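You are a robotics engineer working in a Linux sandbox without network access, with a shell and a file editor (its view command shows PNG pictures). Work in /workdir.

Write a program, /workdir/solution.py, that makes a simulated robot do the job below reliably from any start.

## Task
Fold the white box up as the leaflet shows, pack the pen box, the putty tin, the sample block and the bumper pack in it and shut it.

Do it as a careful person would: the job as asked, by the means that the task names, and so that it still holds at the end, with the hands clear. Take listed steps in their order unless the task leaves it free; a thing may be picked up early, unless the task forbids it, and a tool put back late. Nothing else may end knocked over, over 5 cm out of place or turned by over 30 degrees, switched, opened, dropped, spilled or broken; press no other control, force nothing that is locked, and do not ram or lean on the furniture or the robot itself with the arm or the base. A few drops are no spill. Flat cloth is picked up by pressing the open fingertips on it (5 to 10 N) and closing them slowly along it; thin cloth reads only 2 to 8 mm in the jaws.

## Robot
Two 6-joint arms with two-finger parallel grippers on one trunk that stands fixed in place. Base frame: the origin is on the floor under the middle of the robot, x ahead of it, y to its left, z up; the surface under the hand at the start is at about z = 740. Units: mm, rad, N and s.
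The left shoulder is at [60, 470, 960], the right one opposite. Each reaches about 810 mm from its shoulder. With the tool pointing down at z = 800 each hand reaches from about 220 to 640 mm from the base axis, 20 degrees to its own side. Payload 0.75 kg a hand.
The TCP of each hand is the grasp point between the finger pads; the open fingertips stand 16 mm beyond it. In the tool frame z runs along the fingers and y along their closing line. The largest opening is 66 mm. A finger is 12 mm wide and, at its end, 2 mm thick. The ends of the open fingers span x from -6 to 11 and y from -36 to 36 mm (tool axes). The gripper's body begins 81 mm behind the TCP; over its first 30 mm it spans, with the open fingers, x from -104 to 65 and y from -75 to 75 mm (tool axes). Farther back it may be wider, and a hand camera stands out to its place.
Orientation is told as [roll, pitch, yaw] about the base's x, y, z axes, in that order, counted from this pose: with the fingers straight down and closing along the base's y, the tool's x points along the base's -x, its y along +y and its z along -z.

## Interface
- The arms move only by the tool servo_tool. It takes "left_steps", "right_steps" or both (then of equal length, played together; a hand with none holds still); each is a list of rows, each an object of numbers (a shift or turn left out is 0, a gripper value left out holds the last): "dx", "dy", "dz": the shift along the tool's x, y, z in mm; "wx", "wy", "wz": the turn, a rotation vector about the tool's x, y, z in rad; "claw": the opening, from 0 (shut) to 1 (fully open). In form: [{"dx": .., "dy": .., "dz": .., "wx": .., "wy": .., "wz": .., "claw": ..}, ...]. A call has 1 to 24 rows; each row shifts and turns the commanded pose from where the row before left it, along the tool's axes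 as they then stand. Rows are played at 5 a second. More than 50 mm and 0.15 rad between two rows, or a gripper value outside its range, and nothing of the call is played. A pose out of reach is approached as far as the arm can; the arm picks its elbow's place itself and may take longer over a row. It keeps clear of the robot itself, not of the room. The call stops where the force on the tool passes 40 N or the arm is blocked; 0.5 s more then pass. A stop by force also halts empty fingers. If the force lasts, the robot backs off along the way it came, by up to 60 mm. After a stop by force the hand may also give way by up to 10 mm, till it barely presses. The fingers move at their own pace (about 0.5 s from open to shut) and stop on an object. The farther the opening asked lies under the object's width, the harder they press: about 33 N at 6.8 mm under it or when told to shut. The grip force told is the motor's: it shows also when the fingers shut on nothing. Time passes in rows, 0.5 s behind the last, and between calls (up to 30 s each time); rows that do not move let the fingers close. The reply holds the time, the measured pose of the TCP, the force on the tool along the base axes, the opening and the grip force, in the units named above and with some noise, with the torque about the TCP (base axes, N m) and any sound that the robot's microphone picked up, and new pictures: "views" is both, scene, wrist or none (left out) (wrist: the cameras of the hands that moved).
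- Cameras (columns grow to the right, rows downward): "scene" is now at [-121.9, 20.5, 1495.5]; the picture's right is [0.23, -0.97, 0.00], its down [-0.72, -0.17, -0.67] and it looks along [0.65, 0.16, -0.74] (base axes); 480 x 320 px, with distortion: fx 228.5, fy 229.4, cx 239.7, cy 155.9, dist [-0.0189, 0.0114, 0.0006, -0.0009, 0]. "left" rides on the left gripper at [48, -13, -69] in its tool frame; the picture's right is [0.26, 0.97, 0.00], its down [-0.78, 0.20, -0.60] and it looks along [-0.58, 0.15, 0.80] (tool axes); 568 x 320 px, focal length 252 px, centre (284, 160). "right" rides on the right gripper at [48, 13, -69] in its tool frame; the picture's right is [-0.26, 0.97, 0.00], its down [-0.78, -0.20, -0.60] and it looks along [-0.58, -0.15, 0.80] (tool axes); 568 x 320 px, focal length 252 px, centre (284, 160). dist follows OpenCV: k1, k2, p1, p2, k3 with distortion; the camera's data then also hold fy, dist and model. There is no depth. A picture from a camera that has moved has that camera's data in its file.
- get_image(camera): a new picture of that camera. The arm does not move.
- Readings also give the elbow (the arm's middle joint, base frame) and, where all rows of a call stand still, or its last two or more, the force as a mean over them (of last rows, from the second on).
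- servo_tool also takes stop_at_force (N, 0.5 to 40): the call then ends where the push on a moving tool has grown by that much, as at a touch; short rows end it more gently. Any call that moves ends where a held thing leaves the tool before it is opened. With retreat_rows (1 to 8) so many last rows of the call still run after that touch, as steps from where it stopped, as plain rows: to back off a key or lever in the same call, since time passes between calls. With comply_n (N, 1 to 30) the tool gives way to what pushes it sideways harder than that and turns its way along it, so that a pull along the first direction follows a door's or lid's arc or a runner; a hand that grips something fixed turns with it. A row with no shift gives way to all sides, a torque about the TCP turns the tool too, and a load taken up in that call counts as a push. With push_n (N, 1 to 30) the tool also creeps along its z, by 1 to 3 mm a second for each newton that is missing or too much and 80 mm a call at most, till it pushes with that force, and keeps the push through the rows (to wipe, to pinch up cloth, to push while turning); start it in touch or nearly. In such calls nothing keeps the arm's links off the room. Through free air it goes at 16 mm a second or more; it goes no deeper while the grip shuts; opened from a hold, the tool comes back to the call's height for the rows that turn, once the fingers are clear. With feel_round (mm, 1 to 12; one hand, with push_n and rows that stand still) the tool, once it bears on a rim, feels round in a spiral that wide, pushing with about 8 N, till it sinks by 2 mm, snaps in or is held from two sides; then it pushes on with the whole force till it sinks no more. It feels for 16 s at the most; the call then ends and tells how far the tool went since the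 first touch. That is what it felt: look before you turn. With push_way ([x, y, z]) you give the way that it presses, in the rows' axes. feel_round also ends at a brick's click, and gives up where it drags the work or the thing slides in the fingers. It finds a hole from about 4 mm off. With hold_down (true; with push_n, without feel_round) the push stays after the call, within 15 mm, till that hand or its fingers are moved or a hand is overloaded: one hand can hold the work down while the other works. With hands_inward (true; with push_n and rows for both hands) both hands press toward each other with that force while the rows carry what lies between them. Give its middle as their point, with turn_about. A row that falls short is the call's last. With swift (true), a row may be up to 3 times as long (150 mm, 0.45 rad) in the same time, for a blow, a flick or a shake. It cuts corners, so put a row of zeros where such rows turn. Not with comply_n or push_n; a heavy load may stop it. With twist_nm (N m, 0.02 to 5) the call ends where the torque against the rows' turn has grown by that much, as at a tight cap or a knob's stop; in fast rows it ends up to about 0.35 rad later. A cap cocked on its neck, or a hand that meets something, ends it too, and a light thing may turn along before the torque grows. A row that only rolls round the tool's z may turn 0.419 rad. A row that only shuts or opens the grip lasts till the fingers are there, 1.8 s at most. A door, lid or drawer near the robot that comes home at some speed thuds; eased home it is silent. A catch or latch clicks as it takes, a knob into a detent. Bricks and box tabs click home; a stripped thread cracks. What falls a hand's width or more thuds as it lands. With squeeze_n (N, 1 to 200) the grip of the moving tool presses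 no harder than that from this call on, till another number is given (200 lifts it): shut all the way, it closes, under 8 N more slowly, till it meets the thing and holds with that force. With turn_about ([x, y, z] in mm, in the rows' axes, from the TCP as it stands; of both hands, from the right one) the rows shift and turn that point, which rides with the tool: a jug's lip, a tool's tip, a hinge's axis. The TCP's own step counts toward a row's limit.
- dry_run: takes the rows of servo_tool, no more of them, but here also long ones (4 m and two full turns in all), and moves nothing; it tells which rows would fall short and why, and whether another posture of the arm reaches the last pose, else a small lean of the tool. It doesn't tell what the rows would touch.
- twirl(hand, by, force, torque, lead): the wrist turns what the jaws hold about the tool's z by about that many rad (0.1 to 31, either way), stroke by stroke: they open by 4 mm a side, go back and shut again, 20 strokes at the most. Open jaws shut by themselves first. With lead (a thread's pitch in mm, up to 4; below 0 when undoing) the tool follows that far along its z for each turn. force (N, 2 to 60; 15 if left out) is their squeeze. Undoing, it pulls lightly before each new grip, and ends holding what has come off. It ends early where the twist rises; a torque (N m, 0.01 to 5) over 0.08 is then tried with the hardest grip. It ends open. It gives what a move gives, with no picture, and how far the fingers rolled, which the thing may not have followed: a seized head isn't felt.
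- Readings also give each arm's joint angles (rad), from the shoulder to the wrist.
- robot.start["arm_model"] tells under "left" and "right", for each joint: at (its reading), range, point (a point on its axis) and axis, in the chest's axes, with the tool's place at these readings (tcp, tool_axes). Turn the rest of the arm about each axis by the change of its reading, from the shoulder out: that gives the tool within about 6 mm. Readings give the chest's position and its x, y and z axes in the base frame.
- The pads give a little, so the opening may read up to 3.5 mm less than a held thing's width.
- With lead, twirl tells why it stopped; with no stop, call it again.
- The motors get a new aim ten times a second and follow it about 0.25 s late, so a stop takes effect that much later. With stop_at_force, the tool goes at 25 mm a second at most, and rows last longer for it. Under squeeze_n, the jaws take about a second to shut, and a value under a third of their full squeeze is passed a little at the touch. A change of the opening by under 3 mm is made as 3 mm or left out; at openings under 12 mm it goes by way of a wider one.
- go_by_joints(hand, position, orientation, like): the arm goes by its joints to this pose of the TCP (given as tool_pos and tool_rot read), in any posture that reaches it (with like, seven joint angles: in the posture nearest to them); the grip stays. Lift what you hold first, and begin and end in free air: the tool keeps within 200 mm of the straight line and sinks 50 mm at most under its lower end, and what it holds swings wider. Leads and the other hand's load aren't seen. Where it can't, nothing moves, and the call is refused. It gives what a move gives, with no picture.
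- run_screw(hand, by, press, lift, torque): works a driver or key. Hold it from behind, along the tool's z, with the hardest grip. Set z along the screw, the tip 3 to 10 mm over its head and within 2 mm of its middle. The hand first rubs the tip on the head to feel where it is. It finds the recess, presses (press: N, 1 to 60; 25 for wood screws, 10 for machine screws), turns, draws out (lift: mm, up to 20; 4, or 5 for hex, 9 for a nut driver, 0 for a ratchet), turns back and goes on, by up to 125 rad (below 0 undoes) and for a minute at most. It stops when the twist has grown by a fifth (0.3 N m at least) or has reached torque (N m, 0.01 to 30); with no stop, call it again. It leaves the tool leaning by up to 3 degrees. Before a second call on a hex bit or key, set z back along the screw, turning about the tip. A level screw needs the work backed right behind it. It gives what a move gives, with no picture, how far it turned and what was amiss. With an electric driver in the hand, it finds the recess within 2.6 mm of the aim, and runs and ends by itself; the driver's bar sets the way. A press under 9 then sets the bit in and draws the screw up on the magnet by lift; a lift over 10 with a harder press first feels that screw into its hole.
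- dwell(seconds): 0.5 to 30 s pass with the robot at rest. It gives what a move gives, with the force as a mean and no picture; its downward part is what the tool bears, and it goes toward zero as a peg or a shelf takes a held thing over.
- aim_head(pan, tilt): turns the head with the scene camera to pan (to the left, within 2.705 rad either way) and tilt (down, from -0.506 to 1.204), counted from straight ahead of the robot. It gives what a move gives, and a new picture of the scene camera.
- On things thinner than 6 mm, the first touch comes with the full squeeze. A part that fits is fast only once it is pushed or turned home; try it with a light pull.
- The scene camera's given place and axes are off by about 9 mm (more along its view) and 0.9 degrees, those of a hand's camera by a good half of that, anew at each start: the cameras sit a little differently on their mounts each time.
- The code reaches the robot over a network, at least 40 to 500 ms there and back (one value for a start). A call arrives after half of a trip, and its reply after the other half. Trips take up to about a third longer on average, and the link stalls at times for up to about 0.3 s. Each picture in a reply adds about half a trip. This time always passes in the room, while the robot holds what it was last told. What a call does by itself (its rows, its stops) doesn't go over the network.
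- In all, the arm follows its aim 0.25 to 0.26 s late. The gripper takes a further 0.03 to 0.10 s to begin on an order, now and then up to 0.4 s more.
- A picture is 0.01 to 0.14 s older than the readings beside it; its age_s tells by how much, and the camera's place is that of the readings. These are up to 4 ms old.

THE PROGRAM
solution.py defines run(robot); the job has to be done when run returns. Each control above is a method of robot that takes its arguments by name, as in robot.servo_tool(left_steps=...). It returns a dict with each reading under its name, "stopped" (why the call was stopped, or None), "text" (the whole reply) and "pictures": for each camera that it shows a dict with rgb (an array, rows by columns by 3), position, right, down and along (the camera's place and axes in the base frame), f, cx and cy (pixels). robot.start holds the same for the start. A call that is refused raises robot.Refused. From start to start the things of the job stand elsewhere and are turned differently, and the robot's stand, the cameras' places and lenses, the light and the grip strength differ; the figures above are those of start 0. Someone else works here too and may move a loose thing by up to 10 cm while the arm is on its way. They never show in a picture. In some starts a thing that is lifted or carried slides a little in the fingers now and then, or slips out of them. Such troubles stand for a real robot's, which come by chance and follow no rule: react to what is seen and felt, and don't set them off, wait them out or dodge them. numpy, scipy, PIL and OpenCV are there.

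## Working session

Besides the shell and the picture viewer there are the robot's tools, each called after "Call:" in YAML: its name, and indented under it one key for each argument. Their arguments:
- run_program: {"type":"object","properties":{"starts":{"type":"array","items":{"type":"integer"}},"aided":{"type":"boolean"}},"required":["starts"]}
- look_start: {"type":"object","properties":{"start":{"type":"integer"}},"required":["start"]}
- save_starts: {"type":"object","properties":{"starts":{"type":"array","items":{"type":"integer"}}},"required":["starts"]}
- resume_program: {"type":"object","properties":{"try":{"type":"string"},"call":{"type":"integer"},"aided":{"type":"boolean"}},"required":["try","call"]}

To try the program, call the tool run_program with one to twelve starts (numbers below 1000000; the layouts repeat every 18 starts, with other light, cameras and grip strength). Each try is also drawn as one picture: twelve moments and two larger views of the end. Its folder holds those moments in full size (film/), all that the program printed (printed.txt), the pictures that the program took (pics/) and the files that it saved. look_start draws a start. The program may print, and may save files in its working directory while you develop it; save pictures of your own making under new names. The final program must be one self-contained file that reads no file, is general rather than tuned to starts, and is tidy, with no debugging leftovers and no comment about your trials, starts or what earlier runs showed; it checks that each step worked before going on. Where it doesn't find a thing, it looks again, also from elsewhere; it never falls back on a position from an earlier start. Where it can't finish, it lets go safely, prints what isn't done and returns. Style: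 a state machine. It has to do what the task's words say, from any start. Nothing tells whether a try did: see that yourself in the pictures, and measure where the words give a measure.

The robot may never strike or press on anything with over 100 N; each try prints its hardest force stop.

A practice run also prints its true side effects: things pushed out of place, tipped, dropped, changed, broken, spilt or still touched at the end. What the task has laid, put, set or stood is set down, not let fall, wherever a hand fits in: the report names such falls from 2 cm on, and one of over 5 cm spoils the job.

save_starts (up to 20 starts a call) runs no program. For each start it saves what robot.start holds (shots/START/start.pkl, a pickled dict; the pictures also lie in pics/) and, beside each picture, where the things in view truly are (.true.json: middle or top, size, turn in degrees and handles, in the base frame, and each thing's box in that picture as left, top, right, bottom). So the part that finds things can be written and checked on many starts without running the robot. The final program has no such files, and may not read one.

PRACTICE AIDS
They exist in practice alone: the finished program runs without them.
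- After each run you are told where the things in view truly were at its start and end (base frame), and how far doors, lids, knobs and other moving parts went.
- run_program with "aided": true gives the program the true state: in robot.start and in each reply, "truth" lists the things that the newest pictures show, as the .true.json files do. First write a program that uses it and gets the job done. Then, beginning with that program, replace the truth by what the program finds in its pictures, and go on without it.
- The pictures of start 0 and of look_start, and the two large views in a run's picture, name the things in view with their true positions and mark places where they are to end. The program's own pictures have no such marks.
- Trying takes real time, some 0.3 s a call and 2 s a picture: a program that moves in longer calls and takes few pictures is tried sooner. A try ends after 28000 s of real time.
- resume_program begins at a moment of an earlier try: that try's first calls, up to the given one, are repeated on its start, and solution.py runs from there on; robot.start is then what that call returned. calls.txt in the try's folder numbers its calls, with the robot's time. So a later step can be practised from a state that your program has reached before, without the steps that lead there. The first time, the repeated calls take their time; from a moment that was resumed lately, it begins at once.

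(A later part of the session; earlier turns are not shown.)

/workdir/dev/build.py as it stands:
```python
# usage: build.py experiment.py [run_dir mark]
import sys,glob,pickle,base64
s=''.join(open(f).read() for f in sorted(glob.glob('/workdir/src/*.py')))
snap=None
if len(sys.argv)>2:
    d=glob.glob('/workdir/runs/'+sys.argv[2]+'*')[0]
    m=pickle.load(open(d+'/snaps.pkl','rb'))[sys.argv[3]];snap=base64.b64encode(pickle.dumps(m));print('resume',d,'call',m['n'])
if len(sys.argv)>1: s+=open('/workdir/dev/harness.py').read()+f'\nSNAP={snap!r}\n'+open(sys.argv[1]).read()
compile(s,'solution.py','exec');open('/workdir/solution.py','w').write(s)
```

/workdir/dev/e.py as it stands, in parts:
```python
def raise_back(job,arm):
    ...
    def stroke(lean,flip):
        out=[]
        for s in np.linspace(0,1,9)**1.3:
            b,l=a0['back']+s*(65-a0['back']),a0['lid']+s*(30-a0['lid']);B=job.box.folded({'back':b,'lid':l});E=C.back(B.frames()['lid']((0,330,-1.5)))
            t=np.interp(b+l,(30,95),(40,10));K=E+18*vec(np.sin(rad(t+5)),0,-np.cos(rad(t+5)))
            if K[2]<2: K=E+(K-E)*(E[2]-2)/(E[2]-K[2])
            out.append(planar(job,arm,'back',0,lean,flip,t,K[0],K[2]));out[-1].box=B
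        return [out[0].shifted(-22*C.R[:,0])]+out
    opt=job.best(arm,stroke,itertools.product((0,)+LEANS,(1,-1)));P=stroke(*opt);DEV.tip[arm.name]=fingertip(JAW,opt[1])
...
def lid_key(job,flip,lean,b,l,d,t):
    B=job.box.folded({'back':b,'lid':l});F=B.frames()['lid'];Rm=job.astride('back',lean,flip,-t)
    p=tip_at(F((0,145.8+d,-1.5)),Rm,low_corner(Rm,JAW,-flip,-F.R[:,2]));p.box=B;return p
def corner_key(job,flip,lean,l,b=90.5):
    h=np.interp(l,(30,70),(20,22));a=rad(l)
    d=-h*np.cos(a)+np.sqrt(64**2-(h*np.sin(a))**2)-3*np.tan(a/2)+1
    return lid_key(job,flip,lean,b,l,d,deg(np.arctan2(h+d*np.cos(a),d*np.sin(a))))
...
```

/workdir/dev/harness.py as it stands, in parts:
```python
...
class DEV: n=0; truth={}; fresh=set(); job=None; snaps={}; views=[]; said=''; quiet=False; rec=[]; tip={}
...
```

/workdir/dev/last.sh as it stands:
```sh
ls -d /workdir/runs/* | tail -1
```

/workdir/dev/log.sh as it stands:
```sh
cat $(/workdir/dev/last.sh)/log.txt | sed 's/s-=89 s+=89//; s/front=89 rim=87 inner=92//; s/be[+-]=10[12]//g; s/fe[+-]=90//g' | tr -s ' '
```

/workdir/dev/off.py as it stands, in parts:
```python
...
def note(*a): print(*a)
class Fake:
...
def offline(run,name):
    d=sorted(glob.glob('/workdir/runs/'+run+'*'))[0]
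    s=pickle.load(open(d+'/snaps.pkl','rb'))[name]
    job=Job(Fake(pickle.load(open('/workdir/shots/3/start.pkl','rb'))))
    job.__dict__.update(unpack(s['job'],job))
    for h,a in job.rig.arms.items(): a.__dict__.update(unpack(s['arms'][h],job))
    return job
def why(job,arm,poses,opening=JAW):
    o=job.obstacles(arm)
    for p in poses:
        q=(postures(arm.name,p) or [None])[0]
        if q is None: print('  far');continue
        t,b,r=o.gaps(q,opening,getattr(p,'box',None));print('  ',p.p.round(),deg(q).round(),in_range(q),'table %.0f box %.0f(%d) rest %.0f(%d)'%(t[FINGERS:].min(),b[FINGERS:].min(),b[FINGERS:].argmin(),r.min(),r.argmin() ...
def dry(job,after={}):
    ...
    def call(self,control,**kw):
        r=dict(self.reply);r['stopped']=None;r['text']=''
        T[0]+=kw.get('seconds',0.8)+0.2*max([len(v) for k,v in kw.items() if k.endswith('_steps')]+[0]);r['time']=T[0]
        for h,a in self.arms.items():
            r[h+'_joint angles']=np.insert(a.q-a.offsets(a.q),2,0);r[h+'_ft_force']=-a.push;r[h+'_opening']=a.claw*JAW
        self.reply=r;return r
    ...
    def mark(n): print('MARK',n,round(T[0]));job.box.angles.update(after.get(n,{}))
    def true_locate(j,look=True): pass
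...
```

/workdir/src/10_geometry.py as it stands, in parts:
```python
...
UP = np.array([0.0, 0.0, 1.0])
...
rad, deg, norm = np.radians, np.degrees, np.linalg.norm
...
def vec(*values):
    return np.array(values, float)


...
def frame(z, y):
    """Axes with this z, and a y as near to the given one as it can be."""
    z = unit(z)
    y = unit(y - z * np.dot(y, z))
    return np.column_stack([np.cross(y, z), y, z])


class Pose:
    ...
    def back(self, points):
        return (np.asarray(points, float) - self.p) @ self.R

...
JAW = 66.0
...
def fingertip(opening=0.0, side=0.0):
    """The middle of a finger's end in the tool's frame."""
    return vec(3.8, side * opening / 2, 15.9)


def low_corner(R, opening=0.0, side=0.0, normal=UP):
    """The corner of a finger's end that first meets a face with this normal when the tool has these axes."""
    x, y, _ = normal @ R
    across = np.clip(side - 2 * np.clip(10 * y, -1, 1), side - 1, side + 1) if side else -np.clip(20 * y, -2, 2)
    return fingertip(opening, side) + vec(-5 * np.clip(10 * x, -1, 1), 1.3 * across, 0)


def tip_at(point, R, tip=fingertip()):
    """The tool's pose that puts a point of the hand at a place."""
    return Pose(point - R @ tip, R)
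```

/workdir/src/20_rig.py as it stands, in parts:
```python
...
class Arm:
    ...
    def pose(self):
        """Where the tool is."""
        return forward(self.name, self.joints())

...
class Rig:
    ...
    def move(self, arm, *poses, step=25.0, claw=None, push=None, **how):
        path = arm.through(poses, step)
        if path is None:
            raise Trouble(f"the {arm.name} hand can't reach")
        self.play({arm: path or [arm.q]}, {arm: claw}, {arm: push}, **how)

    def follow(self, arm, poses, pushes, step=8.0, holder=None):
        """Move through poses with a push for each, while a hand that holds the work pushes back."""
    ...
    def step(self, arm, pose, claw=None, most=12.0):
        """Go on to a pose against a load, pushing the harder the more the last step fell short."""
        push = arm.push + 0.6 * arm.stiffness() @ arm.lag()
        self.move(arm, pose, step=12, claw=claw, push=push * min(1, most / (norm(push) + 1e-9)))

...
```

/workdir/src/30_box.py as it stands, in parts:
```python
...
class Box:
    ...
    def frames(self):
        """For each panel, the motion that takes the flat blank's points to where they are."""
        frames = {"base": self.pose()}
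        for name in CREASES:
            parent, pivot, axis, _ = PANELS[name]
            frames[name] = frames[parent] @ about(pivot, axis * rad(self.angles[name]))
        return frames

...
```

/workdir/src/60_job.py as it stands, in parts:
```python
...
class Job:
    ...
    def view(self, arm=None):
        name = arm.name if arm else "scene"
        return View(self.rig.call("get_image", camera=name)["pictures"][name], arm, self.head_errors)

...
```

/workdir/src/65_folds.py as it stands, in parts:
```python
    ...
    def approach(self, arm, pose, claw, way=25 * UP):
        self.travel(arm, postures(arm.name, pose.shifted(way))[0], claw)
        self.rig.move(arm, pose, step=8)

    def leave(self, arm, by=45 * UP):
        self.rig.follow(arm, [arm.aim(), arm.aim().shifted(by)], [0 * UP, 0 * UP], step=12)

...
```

Call:
resume_program:
  try: "084_start3"
  call: 342
  aided: true

```text
start 3: the program ran to its end; ended at 792 s after 22 calls; force stops 1, the hardest at 48 N; side effects: kit box lid is still touched; kit box flap is still touched; kit box left side is still touched; picture: runs/088_start3/film.png
truly, at the start (base frame, mm): white box middle [463.0, -21.0, 741.0], turned 3.0 degrees; pen box middle [423.0, 545.0, 750.0], turned 126.0 degrees; white box inside top [463.0, -20.0, 743.0], turned 3.0 degrees; putty tin middle [298.0, 387.0, 750.0], turned 30.0 degrees; sample block middle [692.0, -318.0, 749.0], turned 151.0 degrees; bumper pack middle [443.0, -331.0, 750.0], turned -142.0 degrees; white box left front ear middle [354.0, -150.0, 741.0], turned to -0.0 degrees (shut 90.0, open 0.0); white box left side middle [347.0, -28.0, 741.0], turned to 0.0 degrees (shut 90.0, open 0.0); white box front wall middle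 [470.0, -142.0, 741.0], turned to -0.0 degrees (shut 90.0, open 0.0); white box wall top middle [471.0, -170.0, 741.0], turned to -0.0 degrees (shut 90.0, open 0.0); white box inner wall middle [473.0, -198.0, 741.0], turned to 0.0 degrees (shut 90.0, open 0.0); white box left lid wing middle [343.0, 213.0, 741.0], turned to 0.0 degrees (shut 90.0, open 0.0); white box left back ear middle [340.0, 93.0, 741.0], turned to 0.0 degrees (shut 90.0, open 0.0); white box lid middle [449.0, 216.0, 741.0], turned to 0.0 degrees (shut 90.0, open 0.0); white box back wall middle [456.0, 100.0, 741.0], turned to -0.0 degrees (shut 90.0, open 0.0); white box right front ear middle [586.0, -137.0, 741.0], turned to -0.0 degrees (shut 90.0, open 0.0)
truly, at the end (base frame, mm): white box middle [423.0, -46.0, 742.0], turned 2.0 degrees; pen box middle [423.0, 545.0, 750.0], turned 126.0 degrees; white box inside top [423.0, -44.0, 743.0], turned 2.0 degrees; putty tin middle [298.0, 387.0, 750.0], turned 30.0 degrees; sample block middle [692.0, -318.0, 749.0], turned 151.0 degrees; bumper pack middle [443.0, -331.0, 750.0], turned -142.0 degrees; white box lid flap middle [411.0, 302.0, 747.0], turned to 16.9 degrees (shut 90.0, open 0.0); white box left front ear middle [364.0, -142.0, 767.0], turned to 89.6 degrees (shut 90.0, open 0.0); white box left side middle [331.0, -49.0, 766.0], turned to 89.0 degrees (shut 90.0, open 0.0); white box wall top middle [427.0, -139.0, 791.0], turned to 87.3 degrees (shut 90.0, open 0.0); white box inner wall middle [427.0, -136.0, 767.0], turned to 91.8 degrees (shut 90.0, open 0.0); white box lid middle [415.0, 191.0, 742.0], turned to -0.0 degrees (shut 90.0, open 0.0); white box front wall middle [427.0, -143.0, 766.0], turned to 89.4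 degrees (shut 90.0, open 0.0); white box right lid wing middle [501.0, 197.0, 761.0], turned to 92.0 degrees (shut 90.0, open 0.0); white box left lid wing middle [327.0, 191.0, 761.0], turned to 86.1 degrees (shut 90.0, open 0.0); white box left back ear middle [355.0, 39.0, 766.0], turned to 101.4 degrees (shut 90.0, open 0.0)
truly, parts that move: white box left front ear turns from 90 (shut) to 0 (open) degrees: -0 at the start, -0 to 89.6 on the way, 89.6 at the end; white box left side turns from 90 (shut) to 0 (open) degrees: 0 at the start, 0 to 89 on the way, 89 at the end; white box front wall turns from 90 (shut) to 0 (open) degrees: -0 at the start, -0 to 89.4 on the way, 89.4 at the end; white box wall top turns from 90 (shut) to 0 (open) degrees: -0 at the start, -0 to 87.3 on the way, 87.3 at the end; white box inner wall turns from 90 (shut) to 0 (open) degrees: 0 at the start, 0 to 91.8 on the way, 91.8 at the end; white box left lid wing turns from 90 (shut) to 0 (open) degrees: 0 at the start, 0 to 145.9 on the way, 86.1 at the end; white box left back ear turns from 90 (shut) to 0 (open) degrees: 0 at the start, 0 to 101.4 on the way, 101.4 at the end; white box lid turns from 90 (shut) to 0 (open) degrees: 0 at the start, 0 to 20.5 on the way, -0 at the end
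```

```bash
cd /workdir && dev/log.sh
```

```text
best left 0.95 (0, 1)
[422 -45 741 y2 t0] w-=86 w+=92
==== MARK raised call 357 t 776.1
best right 1.0 (45, 1)
364 L4 [ 41.8 326. 5.3] e[ 8.8 17.8 31.9] F[2 1 2] o65.8 g0 stopped in row 4 (left hand): the force on the tool passed its limit at 48 N (the rea [423 -46 742 y2 t0] w-=86 w+=92 flap=17
Traceback (most recent call last):
 File "solution.py", line 1095, in run
 try: experiment(job)
 ~~~~~~~~~~^^^^^
 File "solution.py", line 1142, in experiment
 job.approach(L,P[0],1.0,-30*P[0].R[:,2])
 ~~~~~~~~~~~~^^^^^^^^^^^^^^^^^^^^^^^^^^^^
 File "solution.py", line 900, in approach
 self.rig.move(arm, pose, step=8)
 ~~~~~~~~~~~~~^^^^^^^^^^^^^^^^^^^
 File "solution.py", line 329, in move
 self.play({arm: path or [arm.q]}, {arm: claw}, {arm: push}, **how)
 ~~~~~~~~~^^^^^^^^^^^^^^^^^^^^^^^^^^^^^^^^^^^^^^^^^^^^^^^^^^^^^^^^^
 File "solution.py", line 323, in play
 raise Stopped(stopped)
<run_path>.Stopped: stopped in row 4 (left hand): the force on the tool passed its limit at 48 N (the readings are from after the stop); the commanded pose is now the measured one
```

```bash
cd /workdir && sed -i 's/out\[0\].shifted(-22\*C.R/out[0].shifted(-55*C.R/; s/note(tsum());mark(.raised.)/&;assert job.box.angles["back"]>15/' dev/e.py && python3 - <<'E'
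s=open('/workdir/dev/e.py').read()
s+='''    close(job)
def close(job):
    rig,L,R=job.rig,job.left,job.right;B=job.box.pose();a0=job.box.angles
    Rm=B.R@frame(vec(0,np.sin(rad(35)),-np.cos(rad(35))),vec(-1,0,0));note('D405 up',-Rm[2,0])
    T=lambda y,z:tip_at(job.box.pose()((0,y,z)),Rm,low_corner(Rm))
    job.approach(R,T(-94,50.5),1.0);rig.move(R,push=-12*UP);DEV.quiet=False;DEV.tip['left']=fingertip(JAW,-1);DEV.tip['right']=low_corner(Rm)
    P=[lid_key(job,1,0,a0['back']-10,a0['lid']-5,75,52),lid_key(job,1,0,75,30,70,52),lid_key(job,1,0,86,40,60,52)]+[corner_key(job,1,0,l) for l in(52,60)]
    job.approach(L,P[0],1.0,30*B.R[:,1])
    for p in P[1:]: rig.step(L,p,most=3)
    rig.follow(R,[T(-94,54),T(-132,54)],[0*UP]*2);true_locate(job)
    for l in (66,72.5): rig.step(L,corner_key(job,1,0,l),most=4)
    true_locate(job);mark('low')
    for y in(-118,-108,-100,-94,-90,-90): rig.step(R,T(y,54),most=8)
    mark('tucked')
    for l in (76,79,82): rig.step(L,corner_key(job,1,0,l),most=15)
    rig.follow(R,[T(-105,56),T(-125,65)],[0*UP]*2)
    for l in (85,88,90): rig.step(L,corner_key(job,1,0,l),most=15)
    job.leave(L,vec(0,20,50));rig.call('dwell',seconds=20);job.view(R);job.view();mark('shut')
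'''
open('/workdir/dev/e.py','w').write(s)
E
cat > /tmp/a.py <<'E'
exec(open('/workdir/dev/off.py').read())
job=offline('084','w2');dry(job,{'raised':{'back':25,'lid':12},'upright':{'back':52,'lid':22}})
for k in [(42,17,75,52),(75,30,70,52),(86,40,60,52)]:
    p=lid_key(job,1,0,*k);f=p.box.frames();print(f['lid'].back(p(fingertip(66,1))),f['back'].back(p(fingertip(66,1))));why(job,job.left,[p])
for l in(52,60,72,90):
    p=corner_key(job,1,0,l);f=p.box.frames();print(f['lid'].back(p(fingertip(66,-1))),f['back'].back(p(fingertip(66,1))))
E
python3 /tmp/a.py 2>&1 | grep -v '^     \|File\|^$'; python3 dev/build.py dev/e.py 084 w2
```

```text
best left 0.95 (0, 1)
MARK raised 30
best right 1.0 (45, 1)
MARK upright 69
D405 up 0.5735764363498989
MARK low 90
MARK tucked 97
MARK shut 127
[ -0.  196.2 -65.5] [  0.  213.2 -47.9]
   [413. 162. 819.] [ 23.  31. 114.  83.  46. -43.] True table 70 box -1(0) rest 152(12)
[  0.  152.7 -28.3] [ -0.  165.9 -21.1]
   [416.  82. 839.] [ 33.  33. 103.  82.  41. -30.] True table 89 box 72(0) rest 156(12)
[ -0.  137.6  -3.9] [ -0.  142.   -8.2]
   [417.  55. 822.] [ 36.  37.  99.  83.  39. -30.] True table 72 box 69(10) rest 153(12)
[  0.  194.1  -1.5] [  0.  123.6  -1.9]
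[ -0.  195.5  -1.5] [  0.  123.2  -2.2]
[ -0.  198.3  -1.5] [  0.  122.9  -2.6]
[ -0.  203.9  -1.5] [  0.  123.4  -3.4]
resume /workdir/runs/084_start3 call 342
```

```bash
cd /workdir; ls; ls runs | tail -5; wc -l src/*.py dev/*.py
```

```text
dev
pics
runs
shots
solution.py
src
start0
084_start3
085_start3
086_start3
087_start3
088_start3
   175 src/10_geometry.py
   200 src/20_rig.py
   111 src/30_box.py
   200 src/40_vision.py
   145 src/50_planning.py
    49 src/60_job.py
   130 src/65_folds.py
    56 dev/anvil.py
     9 dev/build.py
    13 dev/clamp.py
    55 dev/diag.py
    62 dev/e.py
     5 dev/e2.py
    52 dev/fit0.py
    73 dev/fit1.py
    39 dev/fit2.py
    32 dev/fit3.py
    50 dev/fit4.py
    27 dev/fitk.py
    21 dev/fitk2.py
    23 dev/fitk3.py
    90 dev/harness.py
    13 dev/kin_check.py
    49 dev/lib0.py
    37 dev/lib1.py
    68 dev/lib2.py
     7 dev/load.py
    42 dev/off.py
    25 dev/plot.py
    35 dev/pry.py
     4 dev/rec.py
    22 dev/roof.py
    20 dev/show.py
    52 dev/shut.py
    15 dev/t1.py
    19 dev/t2.py
    22 dev/t3.py
    18 dev/t4.py
    21 dev/t5.py
     9 dev/tops.py
    31 dev/twist.py
    39 dev/wings.py
  2165 total
```

```bash
cd /workdir; cat dev/e.py; cat dev/harness.py; cat dev/build.py; cat dev/log.sh
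```

```text
def raise_back(job,arm):
    rig=job.rig;C=job.box.crease('back');a0=job.box.angles
    def stroke(lean,flip):
        out=[]
        for s in np.linspace(0,1,9)**1.3:
            b,l=a0['back']+s*(65-a0['back']),a0['lid']+s*(30-a0['lid']);B=job.box.folded({'back':b,'lid':l});E=C.back(B.frames()['lid']((0,330,-1.5)))
            t=np.interp(b+l,(30,95),(40,10));K=E+18*vec(np.sin(rad(t+5)),0,-np.cos(rad(t+5)))
            if K[2]<2: K=E+(K-E)*(E[2]-2)/(E[2]-K[2])
            out.append(planar(job,arm,'back',0,lean,flip,t,K[0],K[2]));out[-1].box=B
        return [out[0].shifted(-55*C.R[:,0])]+out
    opt=job.best(arm,stroke,itertools.product((0,)+LEANS,(1,-1)));P=stroke(*opt);DEV.tip[arm.name]=fingertip(JAW,opt[1])
    job.approach(arm,P[0],1.0)
    for p in P[1:10]: rig.step(arm,p,most=2.5)
    rig.call('dwell',seconds=5)
    rig.follow(arm,[P[8],P[7],P[6],P[6].shifted(-25*C.R[:,0]),P[6].shifted(-25*C.R[:,0]+70*UP)],[0*UP]*5,step=16)
def grip(job,arm,name,along,leans,depth=18):
    rig=job.rig;C=job.box.crease(name);a=job.box.angles[name]
    def stroke(lean,flip):
        Rm=job.astride(name,lean,flip,a-90)
        return [tip_at(C(rot_y(rad(a))@(-49.5+d,along,0)),Rm) for d in (depth,-25)]
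    P=stroke(*job.best(arm,stroke,itertools.product(leans,(1,-1)),30))
    job.approach(arm,P[0],0.45,P[1].p-P[0].p);rig.play({arm:[arm.q]*4},{arm:0.0})
    return P

def lid_key(job,flip,lean,b,l,d,t):
    B=job.box.folded({'back':b,'lid':l});F=B.frames()['lid'];Rm=job.astride('back',lean,flip,-t)
    p=tip_at(F((0,145.8+d,-1.5)),Rm,low_corner(Rm,JAW,-flip,-F.R[:,2]));p.box=B;return p
def corner_key(job,flip,lean,l,b=90.5):
    h=np.interp(l,(30,70),(20,22));a=rad(l)
    d=-h*np.cos(a)+np.sqrt(64**2-(h*np.sin(a))**2)-3*np.tan(a/2)+1
    return lid_key(job,flip,lean,b,l,d,deg(np.arctan2(h+d*np.cos(a),d*np.sin(a))))
def experiment(job):
    rig,L,R=job.rig,job.left,job.right;DEV.quiet=True
    raise_back(job,L);true_locate(job);note(tsum());mark('raised');assert job.box.angles["back"]>15
    job.leave(R,80*UP);true_locate(job);grip(job,R,'side-',-45,(45,));a0=job.box.angles
    def key(b,l,d,t):
        B=job.box.folded({'back':b,'lid':l});F=B.frames()['lid'];Rm=B.pose().R@frame(vec(0,-np.sin(rad(t)),-np.cos(rad(t))),vec(1,0,0))
        return tip_at(F((0,145.8+d,-1.5)),Rm,low_corner(Rm,normal=-F.R[:,2]))
    P=[key(*k) for k in [(a0['back']-8,a0['lid'],160,55),(50,25,160,55),(68,34,150,55),(78,36,110,55),(86,38,70,55),(90,42,55,55)]]
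    job.approach(L,P[0],1.0,-30*P[0].R[:,2])
    for p in P[1:]: rig.step(L,p,most=3)
    rig.call('dwell',seconds=7);note(tsum())
    rig.follow(L,[key(75,35,55,55),key(60,25,55,55),key(45,20,55,55)],[0*UP]*3)
    rig.play({R:[R.q]*2},{R:0.2});rig.shift(R,-70*R.aim().R[:,2]);true_locate(job);note(tsum());mark('upright')
    close(job)
def close(job):
    rig,L,R=job.rig,job.left,job.right;B=job.box.pose();a0=job.box.angles
    Rm=B.R@frame(vec(0,np.sin(rad(35)),-np.cos(rad(35))),vec(-1,0,0));note('D405 up',-Rm[2,0])
    T=lambda y,z:tip_at(job.box.pose()((0,y,z)),Rm,low_corner(Rm))
    job.approach(R,T(-94,50.5),1.0);rig.move(R,push=-12*UP);DEV.quiet=False;DEV.tip['left']=fingertip(JAW,-1);DEV.tip['right']=low_corner(Rm)
    P=[lid_key(job,1,0,a0['back']-10,a0['lid']-5,75,52),lid_key(job,1,0,75,30,70,52),lid_key(job,1,0,86,40,60,52)]+[corner_key(job,1,0,l) for l in(52,60)]
    job.approach(L,P[0],1.0,30*B.R[:,1])
    for p in P[1:]: rig.step(L,p,most=3)
    rig.follow(R,[T(-94,54),T(-132,54)],[0*UP]*2);true_locate(job)
    for l in (66,72.5): rig.step(L,corner_key(job,1,0,l),most=4)
    true_locate(job);mark('low')
    for y in(-118,-108,-100,-94,-90,-90): rig.step(R,T(y,54),most=8)
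    mark('tucked')
    for l in (76,79,82): rig.step(L,corner_key(job,1,0,l),most=15)
    rig.follow(R,[T(-105,56),T(-125,65)],[0*UP]*2)
    for l in (85,88,90): rig.step(L,corner_key(job,1,0,l),most=15)
    job.leave(L,vec(0,20,50));rig.call('dwell',seconds=20);job.view(R);job.view();mark('shut')


# ---- development harness
import pickle, base64, time, traceback
np.set_printoptions(precision=1,suppress=True,linewidth=200,legacy='1.25')
LOG=open('log.txt','w')
def note(*a): print(*a,file=LOG,flush=True)
TRUE={'left side':'side-','right side':'side+','left front ear':'front ear-','right front ear':'front ear+','left back ear':'back ear-','right back ear':'back ear+','front wall':'front','wall top':'rim','inner wall':'inner','back wall':'back','lid':'lid','left lid wing':'wing-','right lid wing':'wing+','lid flap':'flap'}
SHORT=lambda n:n.replace('front ear','fe').replace('back ear','be').replace('side','s').replace('wing','w')
class DEV: n=0; truth={}; fresh=set(); job=None; snaps={}; views=[]; said=''; quiet=False; rec=[]; tip={}
def tsum():
    d=DEV.truth
    s=' '.join(f"{SHORT(v)}={d['white box '+k]['now']:.0f}" for k,v in TRUE.items() if 'white box '+k in DEV.fresh and abs(d['white box '+k]['now'])>1.4)
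    b=d.get('white box')
    s=('[%.0f %.0f %.0f y%.0f t%.0f] '%(*b['centre'],b['yaw'],b['tilt']) if b else '')+s
    if s==DEV.said: return ''
    DEV.said=s; return s
def true_angles(): return {v:DEV.truth['white box '+k]['now'] for k,v in TRUE.items() if 'white box '+k in DEV.truth}
def pack(v):
    if isinstance(v,Arm): return ('@arm',v.name)
    if isinstance(v,dict): return {pack(k):pack(x) for k,x in v.items()}
    if isinstance(v,list): return [pack(x) for x in v]
    if isinstance(v,np.ndarray): return v.copy()
    if type(v).__name__ in('Pose','Box','Thing','Room'): return ('@obj',type(v).__name__,pack(v.__dict__))
    return v
def unpack(v,job):
    if isinstance(v,tuple) and len(v) and isinstance(v[0],str) and v[0]=='@arm': return job.rig.arms[v[1]]
    if isinstance(v,tuple) and len(v) and isinstance(v[0],str) and v[0]=='@obj':
        c=globals()[v[1]];o=c.__new__(c);o.__dict__.update(unpack(v[2],job));return o
    if isinstance(v,dict): return {unpack(k,job):unpack(x,job) for k,x in v.items()}
    if isinstance(v,list): return [unpack(x,job) for x in v]
    return v
def mark(name):
    job=DEV.job
    job.rig.call('dwell',seconds=0.5)
    s={'n':DEV.n,'job':pack({k:v for k,v in job.__dict__.items() if k!='rig'}),'arms':{h:pack({k:v for k,v in a.__dict__.items() if k!='rig'}) for h,a in job.rig.arms.items()},'truth':dict(DEV.truth)}
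    DEV.snaps[name]=s;pickle.dump(DEV.snaps,open('snaps.pkl','wb'));note('==== MARK',name,'call',DEV.n,'t',job.rig.reply['time'])
_call=Rig.call
def _logged(self,control,**kw):
    r=_call(self,control,**kw);DEV.n+=1
    if 'truth' in r:
        DEV.fresh={t['name'] for t in r['truth']};DEV.truth.update({t['name']:t for t in r['truth']})
    for h,a in self.arms.items():
        if h+'_steps' in kw: DEV.rec.append((DEV.n,h,nearest_posture(h,a.told,a.q),a.read_joints(),a.force(),np.array(r[h+'_wrist_torque']),a.q.copy(),a.joints(),a.lead.copy()))
    if DEV.quiet and not r['stopped']: return r
    extra=[l for l in r['text'].split('\n') if (l.split(':')[0] not in r or 'sound' in l or 'hear' in l) and 'mean' not in l]
    s=''
    for h,a in self.arms.items():
        if h+'_steps' in kw:
            m,w=a.pose(),a.aim();B=DEV.job.box.pose() if DEV.job.box else Pose()
            s+=f" {h[0].upper()}{len(kw[h+'_steps'])} {B.back(m(DEV.tip.get(h,fingertip()))).round(1)} e{((m(fingertip())-w(fingertip()))@B.R).round(1)} F{(a.force()@B.R).round().astype(int)} o{a.opening():.1f} g{r[h+'_grasp_force']:.0f}"
            if abs(a.joints()-a.q).max()>.15: s+=f' POSTURE{a.joints()} {a.q}'
    t=tsum()
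    if s or t or extra: note(DEV.n,' '.join((s or control).split()),(r['stopped'] or '')[:85],extra or '',t)
    return r
Rig.call=_logged
_view=Job.view
def _seen(self,arm=None):
    v=_view(self,arm)
    DEV.views.append({'n':DEV.n,'arm':arm and arm.name,'png':cv2.imencode('.png',v.rgb)[1],'cam':{'f':v.focal[0],'fy':v.focal[1],'cx':v.centre[0]+.5,'cy':v.centre[1]+.5,'dist':v.dist,'position':v.given.p,'along':v.given.R[:,2],'down':v.given.R[:,1]},'reply':{k:x for k,x in self.rig.reply.items() if k not in('pictures','truth','text')},'errors':{h:a.errors.copy() for h,a in self.rig.arms.items()},'head':self.head_errors.copy(),'box':pack(self.box),'truth':{k:DEV.truth[k] for k in DEV.fresh}})
    return v
Job.view=_seen
def true_place():
    A=[];Bp=[]
    for k,v in TRUE.items():
        t=DEV.truth.get('white box '+k)
        if t and 'white box '+k in DEV.fresh:
            A.append(Box(0,0,0,true_angles()).crease(v).p[:2]);Bp.append(t['pivot'][:2])
    b=DEV.truth['white box'];c=np.array(b['centre'][:2])
    if len(A)<4: return vec(*c,rad(b['yaw']))
    A=np.array(A+[(0,0)]);Bp=np.array(Bp+[c]);a,b=A-A.mean(0),Bp-Bp.mean(0)
    yaw=np.arctan2((a[:,0]*b[:,1]-a[:,1]*b[:,0]).sum(),(a*b).sum())
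    return vec(*(Bp.mean(0)-rot_z(yaw)[:2,:2]@A.mean(0)),yaw)
def true_locate(job,look=True):
    if look: job.view()
    P=Box(*true_place()).pose()
    if not hasattr(job,'gauge'): job.gauge=job.box.pose()@P.inverse()
    P=job.gauge@P;job.box=Box(*P.p[:2],np.arctan2(P.R[1,0],P.R[0,0]),true_angles())
def run(robot):
    job=DEV.job=Job(robot)
    s=SNAP and pickle.loads(base64.b64decode(SNAP))
    if s and robot.start.get('time',1)>0:
        job.__dict__.update(unpack(s['job'],job));DEV.n=s['n'];DEV.truth=s['truth']
        for h,a in job.rig.arms.items(): a.drive=s['arms'][h]['q'];a.__dict__.update(unpack(s['arms'][h],job))
    try: experiment(job)
    except Exception: note(traceback.format_exc()[-900:])
    pickle.dump(DEV.views,open('views.pkl','wb'));pickle.dump(DEV.rec,open('rec.pkl','wb'))
def planar(job,arm,name,along,lean,flip,tilt,u,z,opening=JAW,side=None):
    R=job.astride(name,lean,flip,-tilt)
    return tip_at(job.box.crease(name)((u,along,z)),R,fingertip(opening,flip if side is None else side))
# usage: build.py experiment.py [run_dir mark]
import sys,glob,pickle,base64
s=''.join(open(f).read() for f in sorted(glob.glob('/workdir/src/*.py')))
snap=None
if len(sys.argv)>2:
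    d=glob.glob('/workdir/runs/'+sys.argv[2]+'*')[0]
    m=pickle.load(open(d+'/snaps.pkl','rb'))[sys.argv[3]];snap=base64.b64encode(pickle.dumps(m));print('resume',d,'call',m['n'])
if len(sys.argv)>1: s+=open('/workdir/dev/harness.py').read()+f'\nSNAP={snap!r}\n'+open(sys.argv[1]).read()
compile(s,'solution.py','exec');open('/workdir/solution.py','w').write(s)
cat $(/workdir/dev/last.sh)/log.txt | sed 's/s-=89 s+=89//; s/front=89 rim=87 inner=92//; s/be[+-]=10[12]//g; s/fe[+-]=90//g' | tr -s ' '
```

Call:
resume_program:
  try: "084_start3"
  call: 342
  aided: true

```text
start 3: the program ran to its end; ended at 888 s after 67 calls; force stops 0; side effects: none; picture: runs/089_start3/film.png
truly, at the start (base frame, mm): white box middle [463.0, -21.0, 741.0], turned 3.0 degrees; pen box middle [423.0, 545.0, 750.0], turned 126.0 degrees; white box inside top [463.0, -20.0, 743.0], turned 3.0 degrees; putty tin middle [298.0, 387.0, 750.0], turned 30.0 degrees; sample block middle [692.0, -318.0, 749.0], turned 151.0 degrees; bumper pack middle [443.0, -331.0, 750.0], turned -142.0 degrees; white box left front ear middle [354.0, -150.0, 741.0], turned to -0.0 degrees (shut 90.0, open 0.0); white box left side middle [347.0, -28.0, 741.0], turned to 0.0 degrees (shut 90.0, open 0.0); white box front wall middle [470.0, -142.0, 741.0], turned to -0.0 degrees (shut 90.0, open 0.0); white box wall top middle [471.0, -170.0, 741.0], turned to -0.0 degrees (shut 90.0, open 0.0); white box inner wall middle [473.0, -198.0, 741.0], turned to 0.0 degrees (shut 90.0, open 0.0); white box left lid wing middle [343.0, 213.0, 741.0], turned to 0.0 degrees (shut 90.0, open 0.0); white box left back ear middle [340.0, 93.0, 741.0], turned to 0.0 degrees (shut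 90.0, open 0.0); white box lid middle [449.0, 216.0, 741.0], turned to 0.0 degrees (shut 90.0, open 0.0); white box back wall middle [456.0, 100.0, 741.0], turned to -0.0 degrees (shut 90.0, open 0.0); white box right front ear middle [586.0, -137.0, 741.0], turned to -0.0 degrees (shut 90.0, open 0.0)
truly, at the end (base frame, mm): white box middle [418.0, -57.0, 742.0], turned 2.0 degrees; pen box middle [423.0, 545.0, 750.0], turned 126.0 degrees; putty tin middle [298.0, 387.0, 750.0], turned 30.0 degrees; sample block middle [692.0, -318.0, 749.0], turned 151.0 degrees; bumper pack middle [443.0, -331.0, 750.0], turned -142.0 degrees; white box wall top middle [422.0, -151.0, 791.0], turned to 87.4 degrees (shut 90.0, open 0.0); white box front wall middle [422.0, -154.0, 766.0], turned to 89.4 degrees (shut 90.0, open 0.0); white box lid flap middle [422.0, -144.0, 766.0], turned to 90.0 degrees (shut 90.0, open 0.0); white box lid middle [418.0, -53.0, 788.0], turned to 90.4 degrees (shut 90.0, open 0.0); white box right lid wing middle [505.0, -53.0, 769.0], turned to 92.0 degrees (shut 90.0, open 0.0); white box right side middle [510.0, -54.0, 766.0], turned to 89.6 degrees (shut 90.0, open 0.0); white box left side middle [327.0, -61.0, 766.0], turned to 89.6 degrees (shut 90.0, open 0.0); leaflet middle [850.0, 122.0, 873.0], turned -82.0 degrees
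truly, parts that move: white box left front ear turns from 90 (shut) to 0 (open) degrees: -0 at the start, -0 to -0 on the way, -0 at the end; white box left side turns from 90 (shut) to 0 (open) degrees: 0 at the start, 0 to 89.6 on the way, 89.6 at the end; white box front wall turns from 90 (shut) to 0 (open) degrees: -0 at the start, -0 to 89.4 on the way, 89.4 at the end; white box wall top turns from 90 (shut) to 0 (open) degrees: -0 at the start, -0 to 87.4 on the way, 87.4 at the end; white box inner wall turns from 90 (shut) to 0 (open) degrees: 0 at the start, 0 to 91.9 on the way, 91.8 at the end; white box left lid wing turns from 90 (shut) to 0 (open) degrees: 0 at the start, 0 to 87.8 on the way, 87.8 at the end; white box left back ear turns from 90 (shut) to 0 (open) degrees: 0 at the start, 0 to 103.4 on the way, 103.3 at the end; white box lid turns from 90 (shut) to 0 (open) degrees: 0 at the start, 0 to 90.6 on the way, 90.4 at the end
```

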